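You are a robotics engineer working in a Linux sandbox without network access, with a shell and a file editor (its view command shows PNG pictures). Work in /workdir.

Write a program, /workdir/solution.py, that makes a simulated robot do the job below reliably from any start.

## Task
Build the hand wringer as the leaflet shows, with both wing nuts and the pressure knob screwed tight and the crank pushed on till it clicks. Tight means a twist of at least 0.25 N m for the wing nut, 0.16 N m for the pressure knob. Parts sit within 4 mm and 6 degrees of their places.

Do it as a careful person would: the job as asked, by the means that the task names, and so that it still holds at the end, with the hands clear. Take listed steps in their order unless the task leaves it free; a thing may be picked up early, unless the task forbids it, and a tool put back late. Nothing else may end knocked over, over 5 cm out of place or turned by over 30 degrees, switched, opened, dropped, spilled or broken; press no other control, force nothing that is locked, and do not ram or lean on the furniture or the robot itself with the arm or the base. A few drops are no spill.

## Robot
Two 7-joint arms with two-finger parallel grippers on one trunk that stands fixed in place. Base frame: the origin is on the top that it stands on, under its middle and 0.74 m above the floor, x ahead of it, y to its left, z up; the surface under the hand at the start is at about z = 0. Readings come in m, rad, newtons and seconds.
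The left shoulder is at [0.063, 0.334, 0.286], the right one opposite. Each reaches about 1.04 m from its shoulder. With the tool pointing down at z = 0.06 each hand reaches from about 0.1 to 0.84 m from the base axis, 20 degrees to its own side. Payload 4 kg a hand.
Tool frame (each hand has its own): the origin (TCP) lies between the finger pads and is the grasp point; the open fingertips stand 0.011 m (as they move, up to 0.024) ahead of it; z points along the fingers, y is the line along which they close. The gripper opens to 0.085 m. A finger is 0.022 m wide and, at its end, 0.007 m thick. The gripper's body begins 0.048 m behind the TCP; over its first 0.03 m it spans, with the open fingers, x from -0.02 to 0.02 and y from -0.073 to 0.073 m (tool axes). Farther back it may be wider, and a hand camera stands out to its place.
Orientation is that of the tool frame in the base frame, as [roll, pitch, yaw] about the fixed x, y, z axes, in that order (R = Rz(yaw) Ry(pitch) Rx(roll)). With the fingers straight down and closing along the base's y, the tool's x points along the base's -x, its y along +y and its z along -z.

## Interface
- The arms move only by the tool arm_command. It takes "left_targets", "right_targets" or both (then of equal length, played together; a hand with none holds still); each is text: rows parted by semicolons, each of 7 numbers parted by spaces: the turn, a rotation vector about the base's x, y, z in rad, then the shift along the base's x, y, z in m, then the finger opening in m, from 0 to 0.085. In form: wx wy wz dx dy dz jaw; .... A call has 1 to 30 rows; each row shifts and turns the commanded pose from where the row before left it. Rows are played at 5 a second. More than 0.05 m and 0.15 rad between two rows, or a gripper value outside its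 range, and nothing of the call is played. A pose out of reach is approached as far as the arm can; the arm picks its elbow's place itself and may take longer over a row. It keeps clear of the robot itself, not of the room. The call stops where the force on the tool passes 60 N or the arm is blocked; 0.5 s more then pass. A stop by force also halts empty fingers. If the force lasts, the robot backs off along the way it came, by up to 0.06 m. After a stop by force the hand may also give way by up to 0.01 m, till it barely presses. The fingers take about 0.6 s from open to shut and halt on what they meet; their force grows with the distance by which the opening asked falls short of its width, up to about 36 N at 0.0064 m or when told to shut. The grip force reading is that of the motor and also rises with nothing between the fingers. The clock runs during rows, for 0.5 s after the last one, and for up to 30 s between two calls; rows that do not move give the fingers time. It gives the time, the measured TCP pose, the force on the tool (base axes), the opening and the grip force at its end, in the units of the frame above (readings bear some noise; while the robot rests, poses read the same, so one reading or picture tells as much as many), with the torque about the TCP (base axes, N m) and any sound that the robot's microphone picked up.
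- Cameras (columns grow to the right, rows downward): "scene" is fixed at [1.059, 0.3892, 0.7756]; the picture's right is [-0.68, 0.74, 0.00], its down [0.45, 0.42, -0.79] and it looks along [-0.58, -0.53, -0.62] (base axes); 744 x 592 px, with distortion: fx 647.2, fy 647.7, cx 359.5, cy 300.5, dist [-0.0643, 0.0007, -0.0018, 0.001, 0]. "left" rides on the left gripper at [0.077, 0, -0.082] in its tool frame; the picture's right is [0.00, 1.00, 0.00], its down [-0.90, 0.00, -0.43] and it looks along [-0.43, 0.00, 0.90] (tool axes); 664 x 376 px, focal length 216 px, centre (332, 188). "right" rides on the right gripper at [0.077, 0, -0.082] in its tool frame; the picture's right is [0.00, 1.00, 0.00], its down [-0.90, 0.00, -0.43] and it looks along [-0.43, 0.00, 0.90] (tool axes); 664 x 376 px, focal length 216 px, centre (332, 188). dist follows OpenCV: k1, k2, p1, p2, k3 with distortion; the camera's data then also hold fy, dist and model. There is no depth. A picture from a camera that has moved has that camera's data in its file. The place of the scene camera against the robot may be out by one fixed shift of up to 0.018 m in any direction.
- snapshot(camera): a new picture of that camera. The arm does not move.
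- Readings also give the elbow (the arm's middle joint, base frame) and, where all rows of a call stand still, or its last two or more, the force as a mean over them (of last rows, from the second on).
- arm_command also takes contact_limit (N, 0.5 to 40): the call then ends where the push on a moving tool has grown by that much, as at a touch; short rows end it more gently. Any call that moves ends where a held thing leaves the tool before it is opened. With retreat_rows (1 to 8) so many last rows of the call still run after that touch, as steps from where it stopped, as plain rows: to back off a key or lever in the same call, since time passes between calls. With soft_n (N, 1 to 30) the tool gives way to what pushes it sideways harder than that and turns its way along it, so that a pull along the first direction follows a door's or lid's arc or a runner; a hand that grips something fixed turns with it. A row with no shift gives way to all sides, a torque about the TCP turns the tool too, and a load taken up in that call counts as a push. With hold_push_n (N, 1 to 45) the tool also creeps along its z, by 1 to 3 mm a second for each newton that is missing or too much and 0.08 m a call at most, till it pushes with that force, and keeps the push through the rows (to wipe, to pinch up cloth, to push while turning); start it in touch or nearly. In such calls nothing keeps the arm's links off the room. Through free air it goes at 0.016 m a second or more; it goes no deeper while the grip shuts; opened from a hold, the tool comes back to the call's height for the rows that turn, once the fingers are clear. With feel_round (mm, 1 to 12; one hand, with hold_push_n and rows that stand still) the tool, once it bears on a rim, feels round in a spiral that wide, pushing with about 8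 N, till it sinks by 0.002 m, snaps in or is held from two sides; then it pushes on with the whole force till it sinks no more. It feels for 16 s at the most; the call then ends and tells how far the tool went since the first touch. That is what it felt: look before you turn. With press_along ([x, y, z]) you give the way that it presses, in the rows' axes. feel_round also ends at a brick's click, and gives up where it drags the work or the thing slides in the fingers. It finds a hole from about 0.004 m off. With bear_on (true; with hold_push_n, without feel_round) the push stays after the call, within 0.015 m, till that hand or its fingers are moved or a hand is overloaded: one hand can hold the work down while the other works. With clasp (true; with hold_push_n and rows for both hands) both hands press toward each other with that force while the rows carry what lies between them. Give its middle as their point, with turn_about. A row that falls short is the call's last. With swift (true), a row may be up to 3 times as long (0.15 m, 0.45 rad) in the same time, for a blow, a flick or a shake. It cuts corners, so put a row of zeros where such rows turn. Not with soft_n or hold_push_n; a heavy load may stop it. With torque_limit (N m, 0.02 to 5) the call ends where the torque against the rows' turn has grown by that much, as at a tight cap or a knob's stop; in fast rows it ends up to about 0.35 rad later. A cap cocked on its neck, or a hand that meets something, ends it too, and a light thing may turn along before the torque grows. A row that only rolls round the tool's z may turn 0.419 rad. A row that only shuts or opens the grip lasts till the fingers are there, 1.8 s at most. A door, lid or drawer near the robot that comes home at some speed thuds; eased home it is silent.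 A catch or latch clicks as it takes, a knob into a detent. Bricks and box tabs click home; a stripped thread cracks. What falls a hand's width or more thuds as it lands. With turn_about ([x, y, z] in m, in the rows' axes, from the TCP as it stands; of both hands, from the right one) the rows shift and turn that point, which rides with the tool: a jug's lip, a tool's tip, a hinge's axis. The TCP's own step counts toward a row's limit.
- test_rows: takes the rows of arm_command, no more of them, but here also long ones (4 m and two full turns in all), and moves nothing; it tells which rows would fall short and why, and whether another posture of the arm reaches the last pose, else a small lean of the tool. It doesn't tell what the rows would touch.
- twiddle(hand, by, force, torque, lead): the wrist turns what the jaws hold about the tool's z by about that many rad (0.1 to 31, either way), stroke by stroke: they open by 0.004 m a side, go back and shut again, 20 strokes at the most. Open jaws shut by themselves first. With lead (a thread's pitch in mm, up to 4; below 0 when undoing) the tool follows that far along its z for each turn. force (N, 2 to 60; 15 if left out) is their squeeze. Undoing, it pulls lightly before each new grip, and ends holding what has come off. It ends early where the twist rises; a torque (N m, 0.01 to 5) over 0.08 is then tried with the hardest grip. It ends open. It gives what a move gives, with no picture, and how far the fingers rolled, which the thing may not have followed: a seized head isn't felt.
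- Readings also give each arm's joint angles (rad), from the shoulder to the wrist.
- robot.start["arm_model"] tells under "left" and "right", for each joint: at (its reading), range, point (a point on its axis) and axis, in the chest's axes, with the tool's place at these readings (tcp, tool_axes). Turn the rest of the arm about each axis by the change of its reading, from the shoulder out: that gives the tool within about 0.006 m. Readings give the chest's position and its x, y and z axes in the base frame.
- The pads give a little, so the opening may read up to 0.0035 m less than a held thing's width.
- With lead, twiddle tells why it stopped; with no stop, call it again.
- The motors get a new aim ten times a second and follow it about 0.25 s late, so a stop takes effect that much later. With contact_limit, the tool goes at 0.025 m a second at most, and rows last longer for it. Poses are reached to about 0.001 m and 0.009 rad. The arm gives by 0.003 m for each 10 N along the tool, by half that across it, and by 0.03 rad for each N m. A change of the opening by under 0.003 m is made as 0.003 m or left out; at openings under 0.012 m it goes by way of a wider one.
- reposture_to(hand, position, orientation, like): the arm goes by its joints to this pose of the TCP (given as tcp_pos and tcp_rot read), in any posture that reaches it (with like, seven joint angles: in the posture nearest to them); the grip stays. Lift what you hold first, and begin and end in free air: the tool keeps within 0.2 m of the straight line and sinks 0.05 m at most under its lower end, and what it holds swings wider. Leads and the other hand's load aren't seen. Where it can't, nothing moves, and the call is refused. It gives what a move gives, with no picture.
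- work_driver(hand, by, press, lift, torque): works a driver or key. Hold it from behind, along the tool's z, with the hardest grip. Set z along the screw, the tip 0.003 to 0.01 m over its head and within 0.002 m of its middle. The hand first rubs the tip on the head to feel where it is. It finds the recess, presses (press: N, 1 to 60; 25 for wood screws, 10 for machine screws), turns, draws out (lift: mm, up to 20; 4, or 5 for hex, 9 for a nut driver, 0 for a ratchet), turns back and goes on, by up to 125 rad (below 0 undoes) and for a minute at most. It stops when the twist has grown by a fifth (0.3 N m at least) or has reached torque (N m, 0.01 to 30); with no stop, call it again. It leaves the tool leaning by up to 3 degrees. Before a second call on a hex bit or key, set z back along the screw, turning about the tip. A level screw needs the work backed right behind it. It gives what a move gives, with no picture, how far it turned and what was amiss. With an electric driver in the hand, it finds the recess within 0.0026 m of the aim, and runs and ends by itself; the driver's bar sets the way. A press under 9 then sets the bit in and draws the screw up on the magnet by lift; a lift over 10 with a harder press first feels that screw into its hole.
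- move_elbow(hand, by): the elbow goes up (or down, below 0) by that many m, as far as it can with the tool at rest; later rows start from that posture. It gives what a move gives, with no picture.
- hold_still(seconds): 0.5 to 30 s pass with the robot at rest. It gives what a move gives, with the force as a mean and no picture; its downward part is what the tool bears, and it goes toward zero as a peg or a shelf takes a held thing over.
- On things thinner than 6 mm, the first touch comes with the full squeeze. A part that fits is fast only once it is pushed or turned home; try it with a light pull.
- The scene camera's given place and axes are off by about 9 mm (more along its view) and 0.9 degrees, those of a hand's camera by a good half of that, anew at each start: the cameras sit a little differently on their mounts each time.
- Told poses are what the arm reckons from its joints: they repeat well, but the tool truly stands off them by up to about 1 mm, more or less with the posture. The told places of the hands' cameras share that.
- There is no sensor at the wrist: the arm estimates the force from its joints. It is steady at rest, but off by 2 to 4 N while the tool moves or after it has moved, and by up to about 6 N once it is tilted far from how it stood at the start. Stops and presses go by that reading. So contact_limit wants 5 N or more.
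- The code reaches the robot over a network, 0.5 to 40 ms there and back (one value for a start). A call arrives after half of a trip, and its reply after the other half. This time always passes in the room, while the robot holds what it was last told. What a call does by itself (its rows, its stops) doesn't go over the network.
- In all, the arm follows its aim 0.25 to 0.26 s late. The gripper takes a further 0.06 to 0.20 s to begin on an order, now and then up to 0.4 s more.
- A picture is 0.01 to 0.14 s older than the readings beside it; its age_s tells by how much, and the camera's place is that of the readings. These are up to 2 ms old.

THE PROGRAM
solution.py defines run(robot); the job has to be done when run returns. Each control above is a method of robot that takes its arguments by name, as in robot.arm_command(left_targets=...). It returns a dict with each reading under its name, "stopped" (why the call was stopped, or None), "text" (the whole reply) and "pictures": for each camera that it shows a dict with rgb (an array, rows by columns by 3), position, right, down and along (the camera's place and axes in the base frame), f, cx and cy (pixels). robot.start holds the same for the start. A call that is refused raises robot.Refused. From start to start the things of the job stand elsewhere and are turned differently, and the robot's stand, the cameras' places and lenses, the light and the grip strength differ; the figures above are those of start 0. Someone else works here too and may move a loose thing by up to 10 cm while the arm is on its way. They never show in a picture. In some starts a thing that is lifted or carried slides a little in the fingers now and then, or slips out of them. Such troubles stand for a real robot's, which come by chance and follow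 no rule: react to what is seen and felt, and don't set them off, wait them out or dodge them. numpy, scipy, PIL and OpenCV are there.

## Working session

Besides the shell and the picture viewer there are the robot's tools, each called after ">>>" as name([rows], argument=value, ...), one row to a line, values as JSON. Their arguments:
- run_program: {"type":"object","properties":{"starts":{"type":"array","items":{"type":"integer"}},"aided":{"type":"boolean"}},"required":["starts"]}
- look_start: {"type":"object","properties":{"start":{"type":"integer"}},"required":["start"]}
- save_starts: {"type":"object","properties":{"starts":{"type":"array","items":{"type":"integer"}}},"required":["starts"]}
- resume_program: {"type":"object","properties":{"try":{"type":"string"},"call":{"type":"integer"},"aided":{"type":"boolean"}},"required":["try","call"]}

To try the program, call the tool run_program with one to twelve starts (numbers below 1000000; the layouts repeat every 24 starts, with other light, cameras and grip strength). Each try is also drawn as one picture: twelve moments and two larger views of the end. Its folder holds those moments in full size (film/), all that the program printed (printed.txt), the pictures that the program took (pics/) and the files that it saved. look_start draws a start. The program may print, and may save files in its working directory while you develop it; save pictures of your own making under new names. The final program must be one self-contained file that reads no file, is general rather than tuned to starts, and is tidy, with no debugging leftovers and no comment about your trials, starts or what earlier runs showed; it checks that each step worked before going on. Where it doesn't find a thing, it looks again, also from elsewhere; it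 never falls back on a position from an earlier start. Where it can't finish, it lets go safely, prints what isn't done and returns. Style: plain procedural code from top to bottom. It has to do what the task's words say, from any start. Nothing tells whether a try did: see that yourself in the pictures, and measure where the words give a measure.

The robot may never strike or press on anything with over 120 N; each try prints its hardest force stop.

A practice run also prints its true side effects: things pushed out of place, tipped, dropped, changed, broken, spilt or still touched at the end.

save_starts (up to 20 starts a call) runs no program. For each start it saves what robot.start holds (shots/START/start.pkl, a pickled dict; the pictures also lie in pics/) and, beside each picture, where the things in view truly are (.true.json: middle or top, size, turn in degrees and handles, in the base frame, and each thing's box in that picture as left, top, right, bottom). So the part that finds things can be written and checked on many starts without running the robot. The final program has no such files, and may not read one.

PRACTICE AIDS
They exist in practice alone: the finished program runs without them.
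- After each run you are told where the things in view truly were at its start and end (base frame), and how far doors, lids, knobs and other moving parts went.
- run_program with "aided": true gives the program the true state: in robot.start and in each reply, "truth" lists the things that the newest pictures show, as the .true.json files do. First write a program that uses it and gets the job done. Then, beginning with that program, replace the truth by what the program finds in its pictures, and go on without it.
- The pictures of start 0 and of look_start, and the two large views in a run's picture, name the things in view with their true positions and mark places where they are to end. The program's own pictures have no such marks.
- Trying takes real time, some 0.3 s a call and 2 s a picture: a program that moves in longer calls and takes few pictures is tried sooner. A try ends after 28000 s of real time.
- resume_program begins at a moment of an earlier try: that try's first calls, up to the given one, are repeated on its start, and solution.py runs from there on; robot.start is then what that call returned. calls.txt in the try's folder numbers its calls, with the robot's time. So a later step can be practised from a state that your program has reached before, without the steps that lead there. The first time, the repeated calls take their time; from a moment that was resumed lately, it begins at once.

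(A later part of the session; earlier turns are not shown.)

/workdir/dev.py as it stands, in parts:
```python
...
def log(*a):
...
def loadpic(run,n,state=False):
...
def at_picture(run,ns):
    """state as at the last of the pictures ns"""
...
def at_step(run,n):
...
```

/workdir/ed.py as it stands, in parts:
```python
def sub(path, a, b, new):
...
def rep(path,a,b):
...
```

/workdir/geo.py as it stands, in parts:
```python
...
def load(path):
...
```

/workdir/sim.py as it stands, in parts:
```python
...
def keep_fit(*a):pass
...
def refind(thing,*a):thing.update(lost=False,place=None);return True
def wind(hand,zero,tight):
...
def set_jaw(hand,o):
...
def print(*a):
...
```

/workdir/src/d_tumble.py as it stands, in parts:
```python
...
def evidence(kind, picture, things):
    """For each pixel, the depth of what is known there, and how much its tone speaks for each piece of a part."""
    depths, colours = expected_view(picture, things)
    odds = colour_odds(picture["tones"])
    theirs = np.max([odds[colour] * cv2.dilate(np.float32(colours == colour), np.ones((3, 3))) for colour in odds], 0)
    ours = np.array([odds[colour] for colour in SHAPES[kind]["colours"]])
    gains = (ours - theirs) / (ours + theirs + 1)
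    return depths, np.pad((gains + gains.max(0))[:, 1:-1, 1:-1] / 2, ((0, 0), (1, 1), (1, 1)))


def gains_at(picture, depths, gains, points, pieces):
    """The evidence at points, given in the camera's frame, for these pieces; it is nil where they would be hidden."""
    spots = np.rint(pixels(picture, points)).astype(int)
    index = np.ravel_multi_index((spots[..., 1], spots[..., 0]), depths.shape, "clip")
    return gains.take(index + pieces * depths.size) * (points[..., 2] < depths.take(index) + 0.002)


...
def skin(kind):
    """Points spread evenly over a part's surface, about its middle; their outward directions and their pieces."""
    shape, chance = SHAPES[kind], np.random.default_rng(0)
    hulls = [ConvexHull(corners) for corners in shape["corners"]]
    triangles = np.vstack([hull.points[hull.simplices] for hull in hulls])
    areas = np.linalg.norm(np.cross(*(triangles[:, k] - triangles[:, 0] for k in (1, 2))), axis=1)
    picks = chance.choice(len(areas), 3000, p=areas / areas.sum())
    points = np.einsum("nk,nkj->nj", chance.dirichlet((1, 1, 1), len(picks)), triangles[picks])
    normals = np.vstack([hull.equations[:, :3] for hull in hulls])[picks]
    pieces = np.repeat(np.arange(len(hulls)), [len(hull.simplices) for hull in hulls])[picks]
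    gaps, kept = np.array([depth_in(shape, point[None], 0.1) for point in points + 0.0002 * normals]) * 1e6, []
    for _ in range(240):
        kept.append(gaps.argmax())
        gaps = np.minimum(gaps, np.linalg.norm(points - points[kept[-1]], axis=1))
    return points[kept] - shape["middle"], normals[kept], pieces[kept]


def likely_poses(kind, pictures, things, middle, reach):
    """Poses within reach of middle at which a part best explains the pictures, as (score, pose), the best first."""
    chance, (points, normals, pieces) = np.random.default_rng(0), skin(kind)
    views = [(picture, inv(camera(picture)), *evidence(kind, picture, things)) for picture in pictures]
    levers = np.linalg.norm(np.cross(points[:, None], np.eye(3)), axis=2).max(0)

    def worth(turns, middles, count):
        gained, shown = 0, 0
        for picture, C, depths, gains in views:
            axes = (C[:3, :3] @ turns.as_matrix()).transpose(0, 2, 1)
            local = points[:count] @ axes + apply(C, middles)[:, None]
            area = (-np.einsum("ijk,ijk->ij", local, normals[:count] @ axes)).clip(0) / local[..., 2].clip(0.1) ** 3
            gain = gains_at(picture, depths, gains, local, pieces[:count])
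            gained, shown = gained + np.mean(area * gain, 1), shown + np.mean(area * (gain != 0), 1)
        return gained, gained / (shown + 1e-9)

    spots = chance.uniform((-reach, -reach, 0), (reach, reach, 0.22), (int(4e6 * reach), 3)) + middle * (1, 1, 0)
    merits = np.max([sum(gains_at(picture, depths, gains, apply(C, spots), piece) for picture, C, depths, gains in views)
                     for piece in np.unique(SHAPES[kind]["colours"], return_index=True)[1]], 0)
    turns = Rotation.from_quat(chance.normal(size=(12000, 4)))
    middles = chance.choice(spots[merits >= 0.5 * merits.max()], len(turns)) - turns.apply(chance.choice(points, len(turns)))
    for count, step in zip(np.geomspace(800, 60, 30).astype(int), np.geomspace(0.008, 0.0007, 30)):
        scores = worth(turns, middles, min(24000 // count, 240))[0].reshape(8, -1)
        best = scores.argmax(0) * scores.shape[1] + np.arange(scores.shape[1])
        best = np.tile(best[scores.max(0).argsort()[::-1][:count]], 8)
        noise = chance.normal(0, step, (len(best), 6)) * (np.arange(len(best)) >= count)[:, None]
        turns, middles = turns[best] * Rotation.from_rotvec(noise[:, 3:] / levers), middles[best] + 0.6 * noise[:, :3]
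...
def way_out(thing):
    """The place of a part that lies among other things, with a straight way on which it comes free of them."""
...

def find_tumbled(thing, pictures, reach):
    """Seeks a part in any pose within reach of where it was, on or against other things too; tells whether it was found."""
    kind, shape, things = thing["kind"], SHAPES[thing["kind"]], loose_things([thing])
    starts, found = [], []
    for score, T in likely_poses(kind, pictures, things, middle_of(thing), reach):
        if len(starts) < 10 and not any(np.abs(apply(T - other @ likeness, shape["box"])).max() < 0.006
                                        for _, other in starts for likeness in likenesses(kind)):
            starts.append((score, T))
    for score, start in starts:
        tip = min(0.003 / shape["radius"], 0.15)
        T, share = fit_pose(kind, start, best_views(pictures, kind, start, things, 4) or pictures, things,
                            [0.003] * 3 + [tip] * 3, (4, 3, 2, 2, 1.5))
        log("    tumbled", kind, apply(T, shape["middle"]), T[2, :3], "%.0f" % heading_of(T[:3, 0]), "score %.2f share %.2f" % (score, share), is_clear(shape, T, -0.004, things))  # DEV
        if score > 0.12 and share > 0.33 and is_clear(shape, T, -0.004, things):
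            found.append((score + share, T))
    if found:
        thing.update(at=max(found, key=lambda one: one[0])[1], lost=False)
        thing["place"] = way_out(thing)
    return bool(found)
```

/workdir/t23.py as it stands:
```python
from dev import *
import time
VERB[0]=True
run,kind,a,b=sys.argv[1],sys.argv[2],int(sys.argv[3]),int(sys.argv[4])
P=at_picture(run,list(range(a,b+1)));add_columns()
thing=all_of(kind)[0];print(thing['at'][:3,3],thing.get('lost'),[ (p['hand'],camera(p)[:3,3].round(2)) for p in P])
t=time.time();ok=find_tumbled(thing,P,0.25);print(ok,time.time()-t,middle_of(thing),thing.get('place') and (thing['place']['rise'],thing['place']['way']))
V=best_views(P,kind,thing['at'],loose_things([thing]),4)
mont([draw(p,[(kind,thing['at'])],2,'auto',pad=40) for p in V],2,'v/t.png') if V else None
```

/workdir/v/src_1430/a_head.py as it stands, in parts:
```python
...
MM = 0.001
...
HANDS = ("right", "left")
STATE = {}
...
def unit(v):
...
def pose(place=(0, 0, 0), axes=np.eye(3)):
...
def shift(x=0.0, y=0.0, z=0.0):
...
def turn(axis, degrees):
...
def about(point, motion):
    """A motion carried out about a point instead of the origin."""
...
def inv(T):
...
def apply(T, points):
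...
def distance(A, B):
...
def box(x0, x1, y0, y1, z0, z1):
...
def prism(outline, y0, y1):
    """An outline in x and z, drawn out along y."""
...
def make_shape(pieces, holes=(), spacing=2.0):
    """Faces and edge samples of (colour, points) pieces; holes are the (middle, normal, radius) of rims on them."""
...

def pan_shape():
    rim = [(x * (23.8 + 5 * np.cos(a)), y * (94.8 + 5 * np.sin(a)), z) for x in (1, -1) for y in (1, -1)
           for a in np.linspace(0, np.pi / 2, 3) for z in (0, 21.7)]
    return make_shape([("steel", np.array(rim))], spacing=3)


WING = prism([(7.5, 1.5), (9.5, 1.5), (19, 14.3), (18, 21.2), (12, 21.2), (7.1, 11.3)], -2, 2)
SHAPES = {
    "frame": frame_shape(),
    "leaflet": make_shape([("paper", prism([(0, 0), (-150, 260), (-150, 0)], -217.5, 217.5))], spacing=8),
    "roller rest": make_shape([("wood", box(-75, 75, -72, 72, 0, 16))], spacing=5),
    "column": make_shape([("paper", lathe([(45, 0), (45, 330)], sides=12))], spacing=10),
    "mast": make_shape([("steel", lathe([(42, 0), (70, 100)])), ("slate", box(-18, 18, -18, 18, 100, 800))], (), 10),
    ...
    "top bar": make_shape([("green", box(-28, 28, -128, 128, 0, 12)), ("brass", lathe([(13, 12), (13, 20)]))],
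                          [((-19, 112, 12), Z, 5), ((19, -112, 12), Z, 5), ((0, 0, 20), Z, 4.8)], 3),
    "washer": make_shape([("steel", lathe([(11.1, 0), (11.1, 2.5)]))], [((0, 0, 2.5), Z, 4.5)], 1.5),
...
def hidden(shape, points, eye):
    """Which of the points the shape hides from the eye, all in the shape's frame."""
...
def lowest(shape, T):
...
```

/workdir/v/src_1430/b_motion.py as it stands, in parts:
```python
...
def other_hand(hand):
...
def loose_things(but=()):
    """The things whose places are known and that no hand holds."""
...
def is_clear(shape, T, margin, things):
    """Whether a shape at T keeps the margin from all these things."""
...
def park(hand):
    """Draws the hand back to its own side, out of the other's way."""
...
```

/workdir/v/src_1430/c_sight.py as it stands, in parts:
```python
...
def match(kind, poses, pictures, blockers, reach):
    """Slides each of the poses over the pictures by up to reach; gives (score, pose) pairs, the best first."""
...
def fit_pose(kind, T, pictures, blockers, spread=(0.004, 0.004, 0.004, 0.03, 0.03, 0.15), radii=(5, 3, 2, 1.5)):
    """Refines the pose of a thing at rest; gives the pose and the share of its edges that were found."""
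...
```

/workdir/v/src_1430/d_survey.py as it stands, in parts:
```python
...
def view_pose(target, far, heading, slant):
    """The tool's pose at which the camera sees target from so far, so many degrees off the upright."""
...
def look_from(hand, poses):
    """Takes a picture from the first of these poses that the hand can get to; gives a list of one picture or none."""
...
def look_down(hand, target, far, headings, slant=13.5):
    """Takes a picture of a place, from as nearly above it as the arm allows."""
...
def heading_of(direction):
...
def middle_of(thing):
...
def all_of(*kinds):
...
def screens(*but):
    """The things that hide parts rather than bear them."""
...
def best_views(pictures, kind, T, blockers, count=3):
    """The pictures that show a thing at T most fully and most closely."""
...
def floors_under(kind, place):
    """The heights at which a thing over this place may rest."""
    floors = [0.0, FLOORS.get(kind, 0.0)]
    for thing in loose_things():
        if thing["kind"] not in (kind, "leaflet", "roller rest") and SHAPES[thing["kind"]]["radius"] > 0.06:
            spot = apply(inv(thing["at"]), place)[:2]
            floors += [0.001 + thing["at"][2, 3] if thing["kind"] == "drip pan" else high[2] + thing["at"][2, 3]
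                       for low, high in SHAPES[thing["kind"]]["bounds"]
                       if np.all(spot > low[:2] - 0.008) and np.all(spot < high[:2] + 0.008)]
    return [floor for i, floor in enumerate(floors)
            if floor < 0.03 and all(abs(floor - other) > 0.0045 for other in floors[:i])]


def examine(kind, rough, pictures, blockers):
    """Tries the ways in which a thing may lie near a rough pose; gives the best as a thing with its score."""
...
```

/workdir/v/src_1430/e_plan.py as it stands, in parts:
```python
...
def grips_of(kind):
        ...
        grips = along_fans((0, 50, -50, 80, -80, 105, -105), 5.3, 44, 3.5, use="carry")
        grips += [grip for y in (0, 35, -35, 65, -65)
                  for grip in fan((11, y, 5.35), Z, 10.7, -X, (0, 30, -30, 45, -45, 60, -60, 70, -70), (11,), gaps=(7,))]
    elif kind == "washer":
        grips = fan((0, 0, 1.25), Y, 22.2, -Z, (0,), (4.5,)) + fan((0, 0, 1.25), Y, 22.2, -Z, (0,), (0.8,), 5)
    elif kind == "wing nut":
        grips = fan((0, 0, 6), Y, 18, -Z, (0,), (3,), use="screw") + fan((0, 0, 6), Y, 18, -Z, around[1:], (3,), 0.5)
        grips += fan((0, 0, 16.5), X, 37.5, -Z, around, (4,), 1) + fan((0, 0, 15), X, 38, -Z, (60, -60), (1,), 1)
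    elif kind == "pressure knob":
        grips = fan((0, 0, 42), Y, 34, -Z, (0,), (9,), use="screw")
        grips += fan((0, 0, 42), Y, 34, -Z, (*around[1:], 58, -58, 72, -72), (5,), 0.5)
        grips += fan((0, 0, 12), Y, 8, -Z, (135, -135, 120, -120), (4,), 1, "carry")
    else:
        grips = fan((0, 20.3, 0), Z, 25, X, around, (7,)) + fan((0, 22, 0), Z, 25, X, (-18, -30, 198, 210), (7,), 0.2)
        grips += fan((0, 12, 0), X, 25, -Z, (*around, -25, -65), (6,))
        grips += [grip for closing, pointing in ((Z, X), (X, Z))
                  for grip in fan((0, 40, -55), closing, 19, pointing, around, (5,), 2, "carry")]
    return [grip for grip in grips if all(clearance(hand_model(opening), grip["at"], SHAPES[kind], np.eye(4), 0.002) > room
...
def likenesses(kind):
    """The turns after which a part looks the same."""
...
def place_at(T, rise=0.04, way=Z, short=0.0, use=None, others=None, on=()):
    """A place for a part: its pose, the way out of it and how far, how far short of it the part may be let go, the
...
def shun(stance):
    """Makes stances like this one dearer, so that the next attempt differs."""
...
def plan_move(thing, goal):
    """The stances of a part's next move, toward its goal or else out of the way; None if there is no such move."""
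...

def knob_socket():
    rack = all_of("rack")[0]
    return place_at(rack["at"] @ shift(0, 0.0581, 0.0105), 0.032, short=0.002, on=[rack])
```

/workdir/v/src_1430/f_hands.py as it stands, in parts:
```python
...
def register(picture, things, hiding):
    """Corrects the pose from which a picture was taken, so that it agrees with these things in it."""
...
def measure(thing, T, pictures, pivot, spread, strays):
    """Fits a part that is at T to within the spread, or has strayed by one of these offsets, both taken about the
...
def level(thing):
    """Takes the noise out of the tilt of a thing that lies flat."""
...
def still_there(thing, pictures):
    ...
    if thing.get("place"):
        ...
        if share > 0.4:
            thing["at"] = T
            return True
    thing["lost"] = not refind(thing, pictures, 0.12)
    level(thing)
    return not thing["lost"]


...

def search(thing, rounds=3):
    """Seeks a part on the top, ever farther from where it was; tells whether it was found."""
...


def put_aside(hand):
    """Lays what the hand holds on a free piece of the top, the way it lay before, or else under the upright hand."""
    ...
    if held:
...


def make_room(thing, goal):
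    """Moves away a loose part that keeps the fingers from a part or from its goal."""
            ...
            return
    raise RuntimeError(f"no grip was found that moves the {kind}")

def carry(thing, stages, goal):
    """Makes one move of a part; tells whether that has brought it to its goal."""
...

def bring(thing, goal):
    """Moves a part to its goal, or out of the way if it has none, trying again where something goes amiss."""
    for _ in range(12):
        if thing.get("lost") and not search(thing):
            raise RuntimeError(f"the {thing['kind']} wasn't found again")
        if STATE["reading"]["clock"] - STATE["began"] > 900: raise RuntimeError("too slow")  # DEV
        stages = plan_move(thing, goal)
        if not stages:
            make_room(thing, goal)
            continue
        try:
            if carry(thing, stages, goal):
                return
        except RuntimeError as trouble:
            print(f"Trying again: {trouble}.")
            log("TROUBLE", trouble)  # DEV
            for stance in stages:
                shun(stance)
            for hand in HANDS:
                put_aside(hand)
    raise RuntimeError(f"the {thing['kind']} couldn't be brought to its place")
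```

View /workdir/v/t.png

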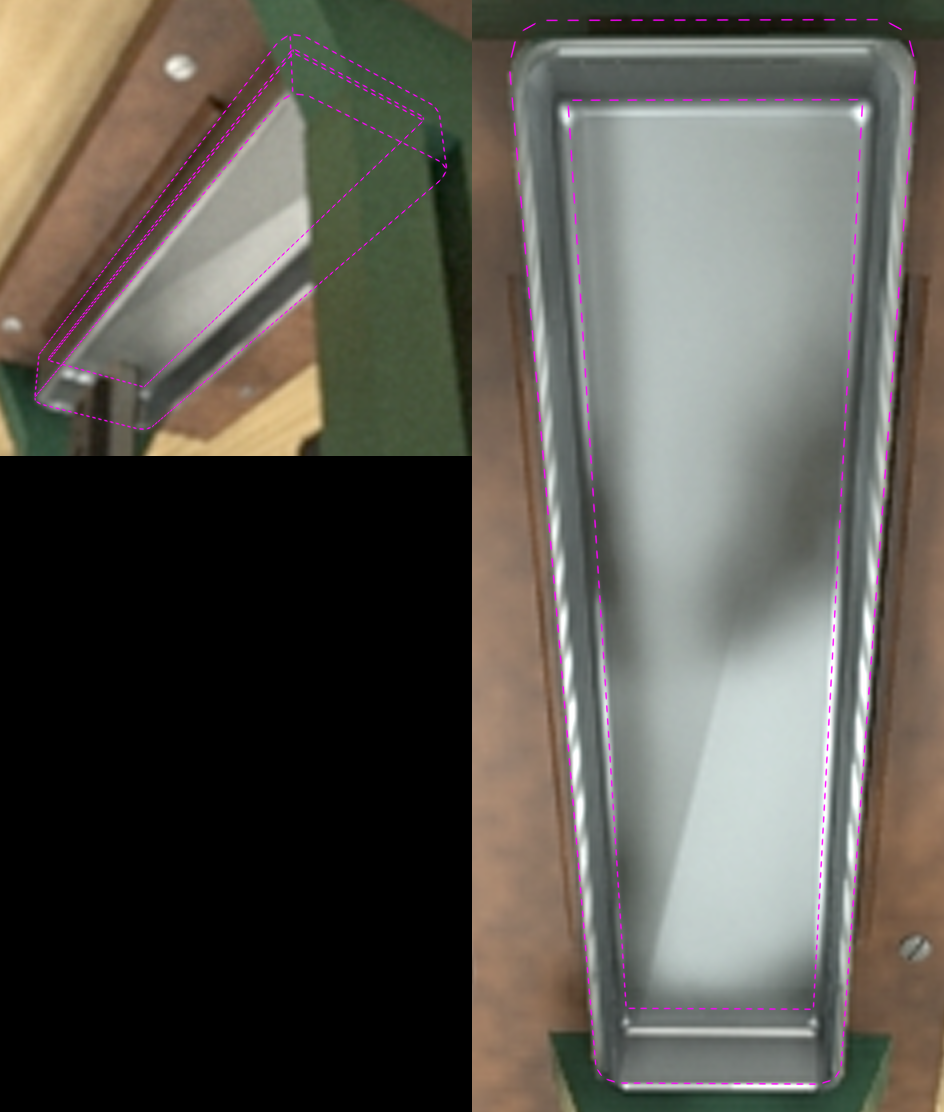

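```bash
cd /workdir; cat > t24.py <<'EOF'
from dev import *
solid=SHAPES['drip pan']
def hollow(w):
    rim = np.array([(x * (23.8 + 5 * np.cos(a)), y * (94.8 + 5 * np.sin(a)), z) for x in (1, -1) for y in (1, -1)
           for a in np.linspace(0, np.pi / 2, 3) for z in (0, 21.7)])
    side=prism([(28.8-w,0),(28.8,0),(28.8,21.7),(28.8-w,21.7)],-97.5,97.5)
    pieces=[box(-27,27,-98,98,0,1.5)]+[p*(s,s,1) for s in(1,-1) for p in(box(28.8-w,28.8,-97.8,97.8,0,21.7),box(-26.8,26.8,99.8-w,99.8,0,21.7))]
    return make_shape([('steel',p) for p in pieces],spacing=3)
H=[hollow(2.0),hollow(3.0)]
for run in ['020_start57','020_start58','020_start59','020_start61','020_start64','020_start66','019_start48','019_start49']:
    L=open(f'runs/{run}/log.txt').read().split('\n')
    i=[k for k,l in enumerate(L) if l.startswith('CHECKPOINT 1 ')][0]
    j=[k for k,l in enumerate(L[:i]) if l.startswith('  held')][-1]
    ns=[int(l.split()[1]) for l in L[:j] if l.startswith('picture')][-2:]
    P=at_picture(run,ns);pan=all_of('drip pan')[0];fr=all_of('frame')[0]
    P=[register(p,[fr],[(solid,pan['at'])]) for p in P[::-1]];out=[]
    for sh in [solid]+H:
        SHAPES['drip pan']=sh
        T,s=measure(pan,pan['at'],P,pose(middle_of(pan)),[0.001]*3+[0.005]*3,[]);out.append(((inv(pan['at'])@T)[:3,3]/MM,round(s,2)))
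    at_step(run,0);pan=all_of('drip pan')[0];S=[loadpic(run,n) for n in range(18)];sc=[]
    for sh in [solid]+H:
        SHAPES['drip pan']=sh
        o=examine('drip pan',pan['at'],S,screens(pan));sc.append((round(o['score'],2),round(distance(o['at'],pan['at'])/MM,1)))
    SHAPES['drip pan']=solid
    print(run,*[f'{a.round(1)} {b}' for a,b in out],[(float(a),float(b)) for a,b in sc])
EOF
OMP_NUM_THREADS=1 python3 t24.py; cat v/psim_a.txt
```

```text
020_start57 [-0.1  0.7 -0.4] 0.65 [-0.1  0.8 -0.2] 0.62 [-0.2  0.5 -0.5] 0.61 [(1.66, 0.2), (1.66, 0.3), (1.62, 0.6)]
020_start58 [-0.3  0.6 -0.2] 0.71 [-0.2 -0.5 -0.5] 0.64 [-0.2  0.6 -0.2] 0.53 [(1.6, 0.1), (1.56, 0.4), (1.66, 0.7)]
020_start59 [ 0.6 -0.2 -0.5] 0.63 [ 0.2 -1.1 -1.2] 0.57 [ 0.7 -0.2  0. ] 0.54 [(1.55, 0.1), (1.62, 0.4), (1.63, 0.2)]
020_start61 [-0.  -0.6  0.6] 0.67 [-0.1  1.3 -0.1] 0.61 [-0.1 -0.3  0.6] 0.55 [(1.64, 0.0), (1.65, 0.4), (1.73, 1.0)]
020_start64 [ 0.2 -0.2  0.1] 0.67 [ 0.2 -0.4  0.1] 0.62 [ 0.2 -0.1  0.1] 0.57 [(1.72, 0.0), (1.7, 0.5), (1.78, 0.1)]
020_start66 [-0.1 -0.3 -0.2] 0.65 [-0.2 -0.4  0.3] 0.62 [-0.   0.4  0.1] 0.52 [(1.44, 0.0), (1.43, 0.8), (1.51, 0.4)]
019_start48 [-0.2 -0.3  0.2] 0.8 [-0.  -0.   0.1] 0.74 [-0.2 -0.2  0.2] 0.67 [(1.58, 0.9), (1.6, 0.7), (1.64, 0.9)]
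019_start49 [0.1 0.2 0.1] 0.7 [0.1 0.2 0.2] 0.64 [ 0.3 -0.1  0.8] 0.57 [(1.66, 0.0), (1.63, 0.4), (1.68, 0.6)]
```

```bash
cd /workdir; cat > t25.py <<'EOF'
import glob,pickle,re,collections,numpy as np
R=collections.defaultdict(list)
for d in sorted(glob.glob('runs/020*')):
    try:S=pickle.load(open(d+'/S00.pkl','rb'))
    except Exception: continue
    us=collections.defaultdict(list)
    for t in S['things']:
        if 'usual' in t:us[t['kind']].append(min(t['usual'],1.8))
    for l in open(d+'/log.txt'):
        m=re.match(r'refound (.*?) (\d\.\d\d) moved',l)
        if m:R[m[1]].append(float(m[2])/np.mean(us[m[1]]))
        if m and d.endswith('62') and m[1]=='top bar':print(l.strip(),us['top bar'])
for k,v in R.items():print(k,len(v),np.sort(v)[:6].round(2),np.median(v).round(2))
EOF
python3 t25.py; sleep 120; cat v/psim_a.txt
```

```text
refound top bar 2.34 moved [-0.288 -0.09  -0.239] 180.0 low -0.4 [1.8]
refound top bar 1.64 moved [ 187.588  -38.445 -250.892] 169.8 low 0.0 [1.8]
refound top bar 1.47 moved [-7.098  1.55   0.265] 176.7 low 0.3 [1.8]
refound top bar 1.46 moved [ 3.816 -3.329 -0.137] 1.2 low 0.2 [1.8]
drip pan 20 [0.73 0.98 1.03 1.03 1.05 1.06] 1.09
lower bearing 37 [0.83 0.88 0.9  0.9  0.93 0.93] 1.04
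lower roller 10 [0.75 0.97 0.97 1.01 1.03 1.03] 1.03
upper roller 8 [0.82 0.96 0.96 0.98 1.01 1.05] 1.0
upper bearing 18 [0.73 1.11 1.11 1.16 1.19 1.2 ] 1.31
leaf spring 11 [0.91 1.01 1.03 1.03 1.03 1.04] 1.04
top bar 13 [0.81 0.82 0.91 1.25 1.26 1.27] 1.29
washer 20 [0.98 1.05 1.06 1.06 1.07 1.08] 1.13
wing nut 21 [0.99 1.07 1.13 1.14 1.2  1.2 ] 1.29
pressure knob 32 [0.94 0.94 0.95 0.98 0.98 0.99] 1.08
feed board 9 [1.11 1.13 1.18 1.18 1.19 1.2 ] 1.19
crank 9 [0.71 0.79 0.96 0.98 0.99 1.03] 0.99
019_start52:100 sim 1465 cpu 215 
    lower bearing x4 70s 
    upper bearing x1 8s SIM short right jump ['pick_up', 'go', 'travel', 'glide']
019_start51:100 sim 1581 cpu 218 
    lower bearing x4 56s 
    upper bearing x3 44s 
    wing nut x4 6s 
    wing nut x4 5s 
```

```bash
cd /workdir; grep -h "^  seated" runs/020*/log.txt | awk '{print $NF}' | sort -n | head -12 | tr '\n' ' '; cat > e.py <<'EOF'
from ed import *
T='src/d_tumble.py'
sub(A,'def pan_shape():','WING = ','''def pan_shape():
    walls = [wall * (side, side, 1) for wall in (box(25.8, 28.8, -97.8, 97.8, 0, 21.7), box(-26.8, 26.8, 96.8, 99.8, 0, 21.7))
             for side in (1, -1)]
    return make_shape([("steel", p) for p in [box(-27, 27, -98, 98, 0, 1.5), *walls]], spacing=3)


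''')
rep(A,'''[((-19, 112, 12), Z, 5), ((19, -112, 12), Z, 5), ((0, 0, 20), Z, 4.8)], 3),''','''[((-19 * side, 112 * side, z), up, 5) for side in (1, -1) for z, up in ((12, Z), (0, -Z))]
                          + [((0, 0, 20), Z, 4.8)], 3),''')
rep(D,'''            floors += [0.001 + thing["at"][2, 3] if thing["kind"] == "drip pan" else high[2] + thing["at"][2, 3]
                       for low, high in SHAPES[thing["kind"]]["bounds"]
''','''            floors += [high[2] + thing["at"][2, 3] for low, high in SHAPES[thing["kind"]]["bounds"]
''')
sub(T,'    theirs = np.max(','def gains_at','''    theirs = sum(odds[colour] * (cv2.dilate(np.float32(colours == colour), np.ones((3, 3)))
                                 + 0.1 * (colour not in SHAPES[kind]["colours"])) for colour in odds)
    ours = np.array([odds[colour] for colour in SHAPES[kind]["colours"]])
    gains = (ours - theirs) / (ours + theirs + 1) * (colours != "paper")
    return depths, np.pad((gains + gains.max(0))[:, 1:-1, 1:-1] / 2, ((0, 0), (1, 1), (1, 1)))


''')
rep(T,'''+ middle * (1, 1, 0)
''','''+ middle * (1, 1, 0)
    spots = spots[(spots[:, :2] @ STATE["top"][:, :2].T + STATE["top"][:, 2]).max(1) < 0.15]
''')
s=open(T).read()
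s=s[:s.index('def find_tumbled')]+'''def locate(thing, pictures, reach):
    """Seeks a part within reach of where it was, lying flat or on or against other things; tells whether it was found."""
    kind, shape, things, before = thing["kind"], SHAPES[thing["kind"]], loose_things([thing]), dict(thing)
    flat = refind(thing, pictures, reach)
    if flat and thing["score"] > 0.95 * min(thing["usual"], 1.8):
        return True
    starts = []
    for score, T in likely_poses(kind, pictures, things, middle_of(before), reach):
        if len(starts) < 8 and score > 0.15 and not any(
                np.abs(apply(T - other @ likeness, shape["box"])).max() < 0.006
                for _, other in starts for likeness in likenesses(kind)):
            starts.append((score, T))
    centre = shape["middle"] + skin(kind)[0].mean(0)
    starts += [(score, T @ about(centre, turn(axis, 180))) for score, T in starts[:3] for axis in (X, Y, Z)]
    found = [(fit_pose(kind, thing["at"], pictures, things, [0.0005] * 3 + [0.005] * 3, (2, 1.5))[1] + 0.08, None)] if flat else []
    for score, T in starts + [(starts[0][0] if starts else 0, thing["at"])] * flat:
        T, share = fit_pose(kind, T, pictures, things, [0.003] * 3 + [min(0.003 / shape["radius"], 0.15)] * 3, (4, 3, 2, 2, 1.5))
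        afloat = lowest(shape, T) > 0.005 and is_clear(shape, T, 0.005, things)
        sunk = lowest(shape, T) < -0.003 or not is_clear(shape, T, -0.003, things)
        merit = share + 0.5 * (score - starts[0][0] if starts else 0) + 0.03 * (T[2, :3] @ before["at"][2, :3] - 1) - 0.12 * (afloat or sunk)
        log("    tumbled", kind, apply(T, shape["middle"]), T[2, :3], "%.0f" % heading_of(T[:3, 0]), "score %.2f share %.2f merit %.2f" % (score, share, merit), afloat, sunk)  # DEV
        if merit > 0.25:
            found.append((merit, T))
    merit, T = max(found, key=lambda one: one[0], default=(0, None))
    log("located", kind, flat, "%.2f" % merit, T is None or apply(T, shape["middle"]))  # DEV
    if T is not None:
        thing.update(at=T, lost=False)
        thing["place"] = way_out(thing)
    return bool(found)
'''
open(T,'w').write(s)
rep(F,'''    thing["lost"] = not refind(thing, pictures, 0.12)
    level(thing)''','''    thing["lost"] = not refind(thing, pictures, 0.12, 0.85)
    level(thing)''')
sub(F,'def search(thing','def put_aside','''def look_round(hand, middle, far):
    """Takes pictures of a place from four sides."""
    front = heading_of(all_of("frame")[0]["at"][:3, 0])
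    return [picture for heading in front + np.arange(0, 360, 90) for picture in look_from(
        hand, [view_pose(middle, far + more, heading + aside, slant)
               for slant in (45, 30) for more in (0, 0.07) for aside in (0, 25, -25)])]


def search(thing, rounds=3):
    """Seeks a part, ever farther from where it was; tells whether it was found."""
    middle, pictures = middle_of(thing) * (1, 1, 0), []
    first, second = sorted(HANDS, key=lambda hand: np.linalg.norm(STATE[hand]["shoulder"] - middle) + 0.2 * (hand == "left"))
    for hand, aside, far, reach in ((first, 0.07, 0.27, 0.17), (first, 0.17, 0.36, 0.35), (second, 0.2, 0.4, 0.6))[:rounds]:
        park(other_hand(hand))
        set_jaw(hand, 0.085)
        for heading in range(0, 360, 180 if aside < 0.1 else 90):
            pictures += look_down(hand, middle + apply(turn(Z, heading), aside * X), far, (heading, heading + 90, heading - 90))
        if refind(thing, pictures, reach, 0.95):
            return True
        pictures += look_round(hand, middle + 0.04 * Z, far) if aside != 0.17 else []
        if locate(thing, pictures, reach):
            closer = look_round(hand, middle_of(thing), 0.16 + 0.5 * SHAPES[thing["kind"]]["radius"])
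            closer += best_views(pictures, thing["kind"], thing["at"], loose_things([thing]), 2)
            if locate(thing, closer, 0.04):
                keep_fit(closer, thing, thing["at"])  # DEV
                return True
            thing.update(at=pose(middle + 0.1 * Z), lost=True)
    return False


def knob_socket():
    """Looks where the rack is now; gives the place in it where the knob stands upright."""
    rack = all_of("rack")[0]
    hand = min(HANDS, key=lambda hand: np.linalg.norm(STATE[hand]["shoulder"] - middle_of(rack)) + 0.2 * (hand == "left"))
    park(other_hand(hand))
    refind(rack, look_down(hand, middle_of(rack), 0.22, heading_of(rack["at"][:3, 0]) + np.array([0, 180, 90, -90])), 0.05)
    return place_at(rack["at"] @ shift(0, 0.0581, 0.0105), 0.032, short=0.002, on=[rack])


def lies_at(thing, place):
    """Whether a part that only has to be laid in its place lies there."""
    edges = SHAPES[thing["kind"]]["at"]
    return (place["use"] == "" and thing["kind"] != "crank"
            and cdist(apply(thing["at"], edges[::3]), apply(place["at"], edges)).min(1).max() < 0.004)


''')
s=open(E).read();open(E,'w').write(s[:s.index('\n\ndef knob_socket')])
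sub(F,'def bring(thing, goal):','    raise RuntimeError(f"the {thing[\'kind\']} couldn\'t be brought','''def bring(thing, goal):
    """Moves a part to its goal, or out of the way if it has none, trying again where something goes amiss."""
    for _ in range(14):
        if thing.get("lost") and not search(thing):
            raise RuntimeError(f"the {thing['kind']} wasn't found again")
        if goal and lies_at(thing, goal):
            return
        if STATE["reading"]["clock"] - STATE["began"] > 1200: raise RuntimeError("too slow")  # DEV
        target = knob_socket() if goal and thing["kind"] == "pressure knob" and thing["at"][2, 2] < 0.9 else goal
        stages = plan_move(thing, target)
        if not stages:
            make_room(thing, target)
            continue
        try:
            if carry(thing, stages, target) and target is goal:
                return
        except RuntimeError as trouble:
            print(f"Trying again: {trouble}.")
            log("TROUBLE", trouble)  # DEV
            for stance in stages:
                shun(stance)
            for hand in HANDS:
                put_aside(hand)
''')
rep(F,'''    raise RuntimeError(f"no grip was found that moves the {kind}")''','''    if thing.get("baffling"):
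        raise RuntimeError(f"no grip was found that moves the {kind}")
    thing.update(baffling=True, lost=True)''')
rep(Y,'''    if kind == "pressure knob":
        bring(thing, knob_socket())
''','')
EOF
python3 e.py; cat ed.py; sed -i 's/find_tumbled(thing,P,0.25)/locate(thing,P,0.25)/' t23.py;  OMP_NUM_THREADS=1 python3 t23.py 020_start56 "drip pan" 22 31 | grep -v 'sweep\|judge' | cut -c1-150; OMP_NUM_THREADS=1 python3 t23.py 020_start62 "top bar" 78 85 | grep -v 'sweep\|judge'| cut -c1-150; cat v/psim_a.txt; cat sim.py
```

```text
0.20 0.38 0.38 0.44 0.44 0.47 0.51 0.52 0.54 0.54 0.55 0.56 def sub(path, a, b, new):
    s=open(path).read();i=s.index(a);j=s.index(b,i) if b else len(s);open(path,'w').write(s[:i]+new+s[j:])
def rep(path,a,b):
    s=open(path).read();assert a in s,a;open(path,'w').write(s.replace(a,b))
A,B,C,D,E,F,Y,ZZ=('src/%s.py'%n for n in 'a_head b_motion c_sight d_survey e_plan f_hands y_run z_dev'.split())
[ 0.326 -0.289  0.174] True [('right', array([ 0.33, -0.29,  0.26])), ('right', array([ 0.32, -0.29,  0.26])), ('right', array([ 0.41, -0.29,  0.35]))
    tumbled drip pan [ 0.321 -0.303  0.04 ] [0.609 0.071 0.79 ] 179 score 0.65 share 0.36 merit 0.23 False True
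    tumbled drip pan [ 0.322 -0.297  0.044] [-0.717  0.048  0.695] 6 score 0.65 share 0.40 merit 0.27 False True
    tumbled drip pan [ 0.319 -0.287  0.032] [0.504 0.009 0.864] 3 score 0.64 share 0.46 merit 0.34 False True
    tumbled drip pan [ 0.32  -0.281  0.036] [0.704 0.099 0.704] 179 score 0.64 share 0.36 merit 0.22 False True
    tumbled drip pan [ 0.321 -0.295  0.041] [ 0.602  0.074 -0.795] -173 score 0.63 share 0.42 merit 0.24 False True
    tumbled drip pan [ 0.324 -0.307  0.061] [ 0.799 -0.132  0.587] -166 score 0.63 share 0.32 merit 0.18 False True
    tumbled drip pan [ 0.321 -0.29   0.038] [ 0.604 -0.083 -0.792] 179 score 0.63 share 0.42 merit 0.23 False True
    tumbled drip pan [ 0.323 -0.287  0.052] [0.746 0.337 0.575] 163 score 0.63 share 0.30 merit 0.16 False True
    tumbled drip pan [ 0.318 -0.305  0.038] [ 0.524 -0.053 -0.85 ] -179 score 0.65 share 0.39 merit 0.22 False True
    tumbled drip pan [ 0.318 -0.305  0.039] [-0.525  0.051 -0.85 ] 1 score 0.65 share 0.39 merit 0.21 False True
    tumbled drip pan [ 0.32  -0.307  0.046] [-0.597 -0.038  0.802] 1 score 0.65 share 0.39 merit 0.26 False True
    tumbled drip pan [ 0.317 -0.295  0.034] [-0.784 -0.035 -0.62 ] 6 score 0.65 share 0.42 merit 0.25 False True
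    tumbled drip pan [ 0.317 -0.297  0.035] [ 0.786  0.015 -0.618] -176 score 0.65 share 0.42 merit 0.25 False True
    tumbled drip pan [ 0.322 -0.297  0.046] [ 0.734 -0.046  0.677] -174 score 0.65 share 0.39 merit 0.26 False True
    tumbled drip pan [ 0.323 -0.286  0.026] [ 0.551 -0.022 -0.834] 3 score 0.64 share 0.41 merit 0.23 False True
    tumbled drip pan [ 0.323 -0.287  0.026] [-0.552  0.02  -0.834] -177 score 0.64 share 0.40 merit 0.23 False True
    tumbled drip pan [ 0.319 -0.287  0.032] [-0.502 -0.01   0.865] -177 score 0.64 share 0.46 merit 0.33 False True
located drip pan False 0.34 [ 0.319 -0.287  0.032]
True 27.520273685455322 [ 0.319 -0.287  0.032] (np.float64(0.19), array([-0.001, -0.001,  1.   ]))
[ 0.474 -0.283  0.   ] False [('right', array([ 0.29, -0.24,  0.26])), ('right', array([ 0.28, -0.25,  0.27])), ('right', array([ 0.37, -0.24,  0.35])
refound top bar 1.39 moved [-6.667  1.485  0.317] 176.3 low 0.3
    tumbled top bar [ 0.469 -0.281  0.017] [ 0.203  0.072 -0.976] 171 score 0.74 share 0.80 merit 0.62 False True
    tumbled top bar [ 0.469 -0.281  0.017] [-0.205 -0.072 -0.976] -9 score 0.73 share 0.80 merit 0.62 False True
    tumbled top bar [ 0.469 -0.281  0.012] [-0.042  0.071 -0.997] 170 score 0.70 share 0.55 merit 0.35 False True
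    tumbled top bar [ 0.47  -0.282  0.025] [ 0.202 -0.072  0.977] 171 score 0.70 share 0.85 merit 0.71 False True
    tumbled top bar [ 0.469 -0.281  0.017] [-0.204 -0.072 -0.976] -9 score 0.70 share 0.80 merit 0.60 False True
    tumbled top bar [ 0.47  -0.272  0.017] [ 0.202  0.07  -0.977] 171 score 0.70 share 0.71 merit 0.51 False True
    tumbled top bar [ 0.469 -0.281  0.017] [ 0.2    0.073 -0.977] 171 score 0.69 share 0.80 merit 0.60 False True
    tumbled top bar [ 0.468 -0.293  0.016] [ 0.124 -0.119 -0.985] -11 score 0.69 share 0.37 merit 0.17 False True
    tumbled top bar [ 0.47  -0.282  0.025] [ 0.204 -0.072  0.976] 171 score 0.74 share 0.85 merit 0.73 False True
    tumbled top bar [ 0.47  -0.282  0.025] [-0.204  0.072  0.976] -9 score 0.74 share 0.85 merit 0.73 False True
    tumbled top bar [ 0.469 -0.281  0.017] [-0.203 -0.072 -0.976] -9 score 0.74 share 0.80 merit 0.62 False True
    tumbled top bar [ 0.47  -0.282  0.025] [-0.205  0.072  0.976] -9 score 0.73 share 0.85 merit 0.73 False True
    tumbled top bar [ 0.47  -0.282  0.025] [ 0.205 -0.072  0.976] 171 score 0.73 share 0.85 merit 0.73 False True
    tumbled top bar [ 0.469 -0.281  0.017] [ 0.205  0.072 -0.976] 171 score 0.73 share 0.80 merit 0.62 False True
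    tumbled top bar [ 0.469 -0.282  0.02 ] [-0.04  -0.071  0.997] 170 score 0.70 share 0.53 merit 0.39 False True
    tumbled top bar [ 0.469 -0.282  0.02 ] [0.04  0.071 0.997] -10 score 0.70 share 0.53 merit 0.39 False True
    tumbled top bar [ 0.469 -0.281  0.012] [ 0.042 -0.071 -0.997] -10 score 0.70 share 0.55 merit 0.35 False True
    tumbled top bar [ 0.468 -0.282  0.013] [0.041 0.006 0.999] 171 score 0.74 share 0.34 merit 0.22 False True
located top bar True 0.73 [ 0.47  -0.282  0.025]
True 21.978827714920044 [ 0.47  -0.282  0.025] (np.float64(0.04), array([-0.002,  0.001,  1.   ]))
019_start52:100 sim 1465 cpu 215 
    lower bearing x4 70s 
    upper bearing x1 8s SIM short right jump ['pick_up', 'go', 'travel', 'glide']
019_start51:100 sim 1581 cpu 218 
    lower bearing x4 56s 
    upper bearing x3 44s 
    wing nut x4 6s 
    wing nut x4 5s 
020_start64:101 sim 1317 cpu 140 
    upper bearing x5 53s 
/workdir/src/b_motion.py:272: UserWarning: Gimbal lock detected. Setting third angle to zero since it is not possible to uniquely determine all angles.
  if ((route[0][0] is arm["aim"] or glide(hand, route[0][0])) and all(swing(hand, q, T) for T, q in route[1:])
/workdir/src/b_motion.py:6: UserWarning: Gimbal lock detected. Setting third angle to zero since it is not possible to uniquely determine all angles.
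  reply = getattr(STATE["robot"], name)(**arguments)
020_start62:101 sim 1438 cpu 164 
"""Kinematic stand-in for planning tests: python3 sim.py RUN[:seed] ... (seed>0: parts are shuffled / moved)"""
exec(open('dev.py').read())
import traceback,inspect
src=inspect.getsource if False else None
_t=open('src/b_motion.py').read();_t=_t[_t.index('def postures'):_t.index('def posture(')]
import re
_t=_t.replace('def postures','def loose_postures').replace('np.arange(-80, 81, 10)','np.arange(-120, 121, 2)')
_t=re.sub(r'good = .*','good = slack.min(1) > 0',_t);_t=re.sub(r'if not 0\.\d+ < far < upper \+ fore - 0.012','if not 0.243 < far < upper + fore - 0.001',_t);exec(_t)
EV=[]
def log(*a):
    s=' '.join(str(x) for x in a)
    if VERB[0] and (VERB[0]>1 or s.startswith(('PLAN','plan','TROUBLE','SIM','route','NOTE','refused'))):sys.stdout.write(s[:220]+'\n')
    if s.startswith(('TROUBLE','SIM','refused')):EV.append(s)
    if s.startswith('PLAN'):EV.append('P')
class Fake:
    class Refused(Exception):pass
    def __init__(s):
        s.q={h:reading(h,'joint angles') for h in HANDS};s.T={h:STATE[h]['aim'] for h in HANDS};s.w={h:.085 for h in HANDS};s.t=0;s.grip={h:None for h in HANDS};s.F=np.zeros(3)
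    def reply(s,stopped=None,text=''):
        r=dict(STATE['reading'],stopped=stopped,text=text,clock=s.t)
        for h in HANDS:
            r.update({h+'_tcp_pos':s.T[h][:3,3]-STATE[h]['bias'],h+'_tcp_rot':Rotation.from_matrix(s.T[h][:3,:3]).as_euler('xyz'),h+'_joint angles':s.q[h],h+'_grip_width':s.w[h],h+'_wrist_force':np.zeros(3),h+'_ft_torque':np.zeros(3)})
        return r
    def ik(s,h,T,near):
        q,_=loose_postures(h,T)
        return q[(((q-near)**2)*(1,1,2,1,1,1,.5)).sum(1).argmin()] if len(q) else None
    def meets(s,h,q):
        o=other_hand(h);a=arm_spine(h,q);b=np.vstack([arm_spine(o,s.q[o]),np.linspace(STATE[o]['shoulder']*(1,1,0),STATE[o]['shoulder'],8)])
        return np.linalg.norm(a[:,None]-b,axis=2).min()<0.13
    def hit(s,h,T,what):
        sh=hand_model(s.w[h]);H=STATE[h]['held']
        for t in loose_things([s.target] if s.target else []):
            if not is_clear(sh,T,-0.002,[t]):log('SIM hand hits',t['kind'],what,[f.name for f in traceback.extract_stack()][-7:-3]);return
            if H and what=='swing' and not is_clear(SHAPES[H['thing']['kind']],T@inv(H['at']),0.001,[t]):log('SIM load hits',t['kind']);return
    target=None
    def reposture_to(s,hand,position,orientation,like):
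        T=pose(np.array(position)+STATE[hand]['bias'],Rotation.from_euler('xyz',orientation).as_matrix());q=s.ik(hand,T,np.array(like))
        if q is None or s.meets(hand,q):raise s.Refused('no way')
        s.t+=np.abs(q-s.q[hand]).max()/.33+.6;s.q[hand],s.T[hand]=q,T;s.hit(hand,T,'swing');return s.reply()
    def arm_command(s,**k):
        h='left' if 'left_targets' in k else 'right';rows=np.array([r.split() for r in k[h+'_targets'].split(';')],float);s.t+=.5+.2*len(rows)*(2 if 'contact_limit' in k else 1)
        assert len(rows)<=30 and np.linalg.norm(rows[:,3:6],axis=1).max()<=.05 and np.linalg.norm(rows[:,:3],axis=1).max()<=(.15 if rows[0,3:6].any() and 'torque_limit' not in k and np.linalg.norm(rows[0,3:6])>1e-3 else .419),rows[0]
        T0=s.T[h]
        for r in rows:
            T=pose(r[3:6])@about(s.T[h][:3,3],nudge([0,0,0,*r[:3]]))@s.T[h];q=s.ik(h,T,s.q[h])
            if q is None or np.abs(q-s.q[h]).max()>1.2 or s.meets(h,q):
                log('SIM short',h,'none' if q is None else 'meets' if s.meets(h,q) else 'jump',[f.name for f in traceback.extract_stack()][-7:-3]);break
            s.q[h],s.T[h]=q,T
        s.w[h]=max(rows[-1,6],s.grip[h] or 0)
        if s.grip[h] and rows[-1,6]>s.grip[h]:s.grip[h]=None
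        if distance(T0,s.T[h])>.003:s.hit(h,s.T[h],'glide')
        return s.reply(text='heard: snap')
def take_picture(hand):return {'hand':hand,'tool':STATE[hand]['aim'],'hands':[]}
def register(p,*a):return p
def fit_held(*a):pass
def keep_fit(*a):pass
def checkpoint(n):pass
def measure(thing,T,*a):return T,.9
def refind(thing,*a):thing.update(lost=False,place=None);return True
def wind(hand,zero,tight):
    roll(hand,np.pi/2-wrist_turn(hand),0,.125);R.n=getattr(R,'n',0)+1;R.grip[hand]=STATE['lastgrip'];return R.n%3==0
_close_on=close_on
def close_on(hand,thing,T,grip):
    R.grip[hand]=STATE['lastgrip']=grip['width'];R.target=thing;return _close_on(hand,thing,T,grip)
_set_jaw=set_jaw
def set_jaw(hand,o):
    if o==0 and not R.grip[hand]:R.grip[hand]=STATE['lastgrip']
    return _set_jaw(hand,o)
def displace(thing,rng,far=.1,spin=8,gap=.003):
    hull=ConvexHull(np.vstack([apply(t['at'],SHAPES[t['kind']]['points'])[:,:2] for t in STATE['things']]+[STATE[h]['shoulder'][None,:2] for h in HANDS])).equations
    sh=SHAPES[thing['kind']]
    for _ in range(200):
        a=rng.random()*7;T=pose(rng.uniform(.3,1)*far*np.array([np.cos(a),np.sin(a),0]))@about(middle_of(thing),turn(Z,rng.uniform(-spin,spin)))@thing['at'];T=shift(z=-lowest(sh,T))@T
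        P=apply(T,sh['at'])[:,:2]
        if is_clear(sh,T,gap,loose_things([thing])) and (P@hull[:,:2].T+hull[:,2]).max()<.02 and min(np.linalg.norm(P-c,axis=1).min() for c in [STATE[h]['shoulder'][:2] for h in HANDS]+[(0.05,0)])>.07:
            thing['at']=T;return
def still_there(thing,pictures):
    R.target=thing
    if thing['kind'] not in('washer','lower roller','upper roller') and not thing.get('place') and not thing.get('pushed') and RNG.random()<PUSH:
        thing['pushed']=True;displace(thing,RNG)
    return True
def look(name):
    cv2.imwrite(name,topview([(s,STATE[h]['aim']@o) for h in HANDS for s,o in hand_and_load(h)]))
def simulate(name):
    global R,RNG,PUSH
    run_,seed=(name.split(':')+['0'])[:2];seed=int(seed);RNG=np.random.default_rng([seed,int(run_.split('start')[1])]);PUSH=.35*(seed>0)
    f='v/%s.state'%run_
    if os.path.exists(f):
        boot(int(run_.split('start')[1]));STATE['things']=pickle.load(open(f,'rb'))[0]
    else:at_step(run_,0)
    STATE.pop('step',None);STATE['floor']=.05;STATE['mishaps']=[];grips_of.cache_clear();add_columns();outline_top()
    for h in HANDS:STATE[h].update(held=None,aim=tool(h),jaw=.085)
    if seed>=100:
        for t in STATE['things']:
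            if t['kind'] in SEATS and t['kind'] not in('washer','lower roller','upper roller'):
                if SHAPES[t['kind']]['radius']<.06:
                    rs=RESTS[t['kind']];t['at']=resting(t['kind'],rs[RNG.integers(len(rs))][0],middle_of(t)*(1,1,0),0)
                displace(t,RNG,.05,180 if SHAPES[t['kind']]['radius']<.06 else 20,.012)
    R=STATE['robot']=Fake();STATE['reading']=R.reply();EV.clear();t0=time.process_time();out=[]
    for kind,side in STEPS:
        STATE['began']=R.t;EV.clear();t1=time.process_time();R.target=None
        try:fit(kind,side)
        except RuntimeError as e:
            out.append('FATAL %s: %s'%(kind,e));look('v/sim_%s.png'%name.replace(':','_'));pickle.dump({k:v for k,v in STATE.items() if k!='robot'},open('v/sim_%s.pkl'%name.replace(':','_'),'wb'))
        ev=list(dict.fromkeys(e for e in EV if e!='P'));n=EV.count('P')
        if ev or n>3+(kind=='pressure knob') or time.process_time()-t1>40:out.append('%s x%d %.0fs %s'%(kind,n,time.process_time()-t1,' | '.join(ev)[:260]))
        if any(o.startswith('FATAL') for o in out):break
    else:
        for h in HANDS:
            try:park(h)
            except RuntimeError as e:out.append('FATAL park %s'%e)
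    sys.stdout.write('%s sim %.0f cpu %.0f %s\n'%(name,R.t,time.process_time()-t0,''.join('\n    '+o for o in out)));sys.stdout.flush()
def print(*a):
    if VERB[0]:sys.stdout.write(' '.join(map(str,a))+'\n')
if __name__=='__main__':
    VERB[0]=int(os.environ.get('V',0))
    for name in sys.argv[1:]:simulate(name)
```

```bash
cd /workdir; cat > e.py <<'EOF'
from ed import *
T='src/d_tumble.py'
rep(T,'''    """Points spread evenly over a part's surface, about its middle; their outward directions and their pieces."""''',
'''    """Points spread evenly over a part's surface, about its middle; their outward directions and their pieces; many
    directions, and which of the points show from each of them."""''')
rep(T,'''    return points[kept] - shape["middle"], normals[kept], pieces[kept]''','''    sides = unit(chance.normal(size=(600, 3)))
    shows = np.array([~hidden(shape, points[kept], shape["middle"] + 0.4 * side) for side in sides])
    return points[kept] - shape["middle"], normals[kept], pieces[kept], sides, shows''')
rep(T,'(points, normals, pieces) = np','(points, normals, pieces, sides, shows) = np')
rep(T,'''            local = points[:count] @ axes + apply(C, middles)[:, None]
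            area = (-np.einsum("ijk,ijk->ij", local, normals[:count] @ axes)).clip(0) / local[..., 2].clip(0.1) ** 3
''','''            local = points[:count] @ axes + apply(C, middles)[:, None]
            area = (-np.einsum("ijk,ijk->ij", local, normals[:count] @ axes)).clip(0) / local[..., 2].clip(0.1) ** 3
            area *= shows[(np.einsum("ijk,ik->ij", axes, apply(C, middles)) @ sides.T).argmin(1), :count]
''')
s=open('sim.py').read()
s=s.replace("def wind(hand","def locate(thing,*a):return refind(thing)\ndef wind(hand");open('sim.py','w').write(s)
EOF
python3 e.py;  OMP_NUM_THREADS=1 python3 t23.py 020_start56 "drip pan" 22 31 | grep -v 'sweep\|judge' | cut -c1-150 | sed -n '2,9p;19,30p'; cat v/psim_a.txt | tail -n +12
```

```text
    tumbled drip pan [ 0.32  -0.292  0.03 ] [ 0.094 -0.011  0.996] -177 score 0.68 share 0.67 merit 0.67 False False
    tumbled drip pan [ 0.321 -0.29   0.032] [0.063 0.017 0.998] 3 score 0.68 share 0.64 merit 0.64 False False
    tumbled drip pan [ 0.32  -0.296  0.028] [0.166 0.057 0.984] -178 score 0.66 share 0.58 merit 0.45 False True
    tumbled drip pan [ 0.319 -0.294  0.034] [ 0.241 -0.055  0.969] -176 score 0.63 share 0.57 merit 0.43 False True
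    tumbled drip pan [ 0.322 -0.281  0.042] [0.241 0.065 0.968] 2 score 0.63 share 0.50 merit 0.35 False True
    tumbled drip pan [ 0.321 -0.301  0.039] [0.48  0.1   0.871] -1 score 0.62 share 0.45 merit 0.29 False True
    tumbled drip pan [ 0.32  -0.294  0.029] [-0.097 -0.006 -0.995] 3 score 0.62 share 0.76 merit 0.55 False True
    tumbled drip pan [ 0.32  -0.278  0.041] [0.602 0.094 0.793] 178 score 0.62 share 0.39 merit 0.23 False True
located drip pan False 0.67 [ 0.32  -0.292  0.03 ]
True 31.890297889709473 [ 0.32  -0.292  0.03 ] (np.float64(0.19), array([-0.001, -0.001,  1.   ]))
  if ((route[0][0] is arm["aim"] or glide(hand, route[0][0])) and all(swing(hand, q, T) for T, q in route[1:])
/workdir/src/b_motion.py:6: UserWarning: Gimbal lock detected. Setting third angle to zero since it is not possible to uniquely determine all angles.
  reply = getattr(STATE["robot"], name)(**arguments)
020_start62:101 sim 1438 cpu 164 
```

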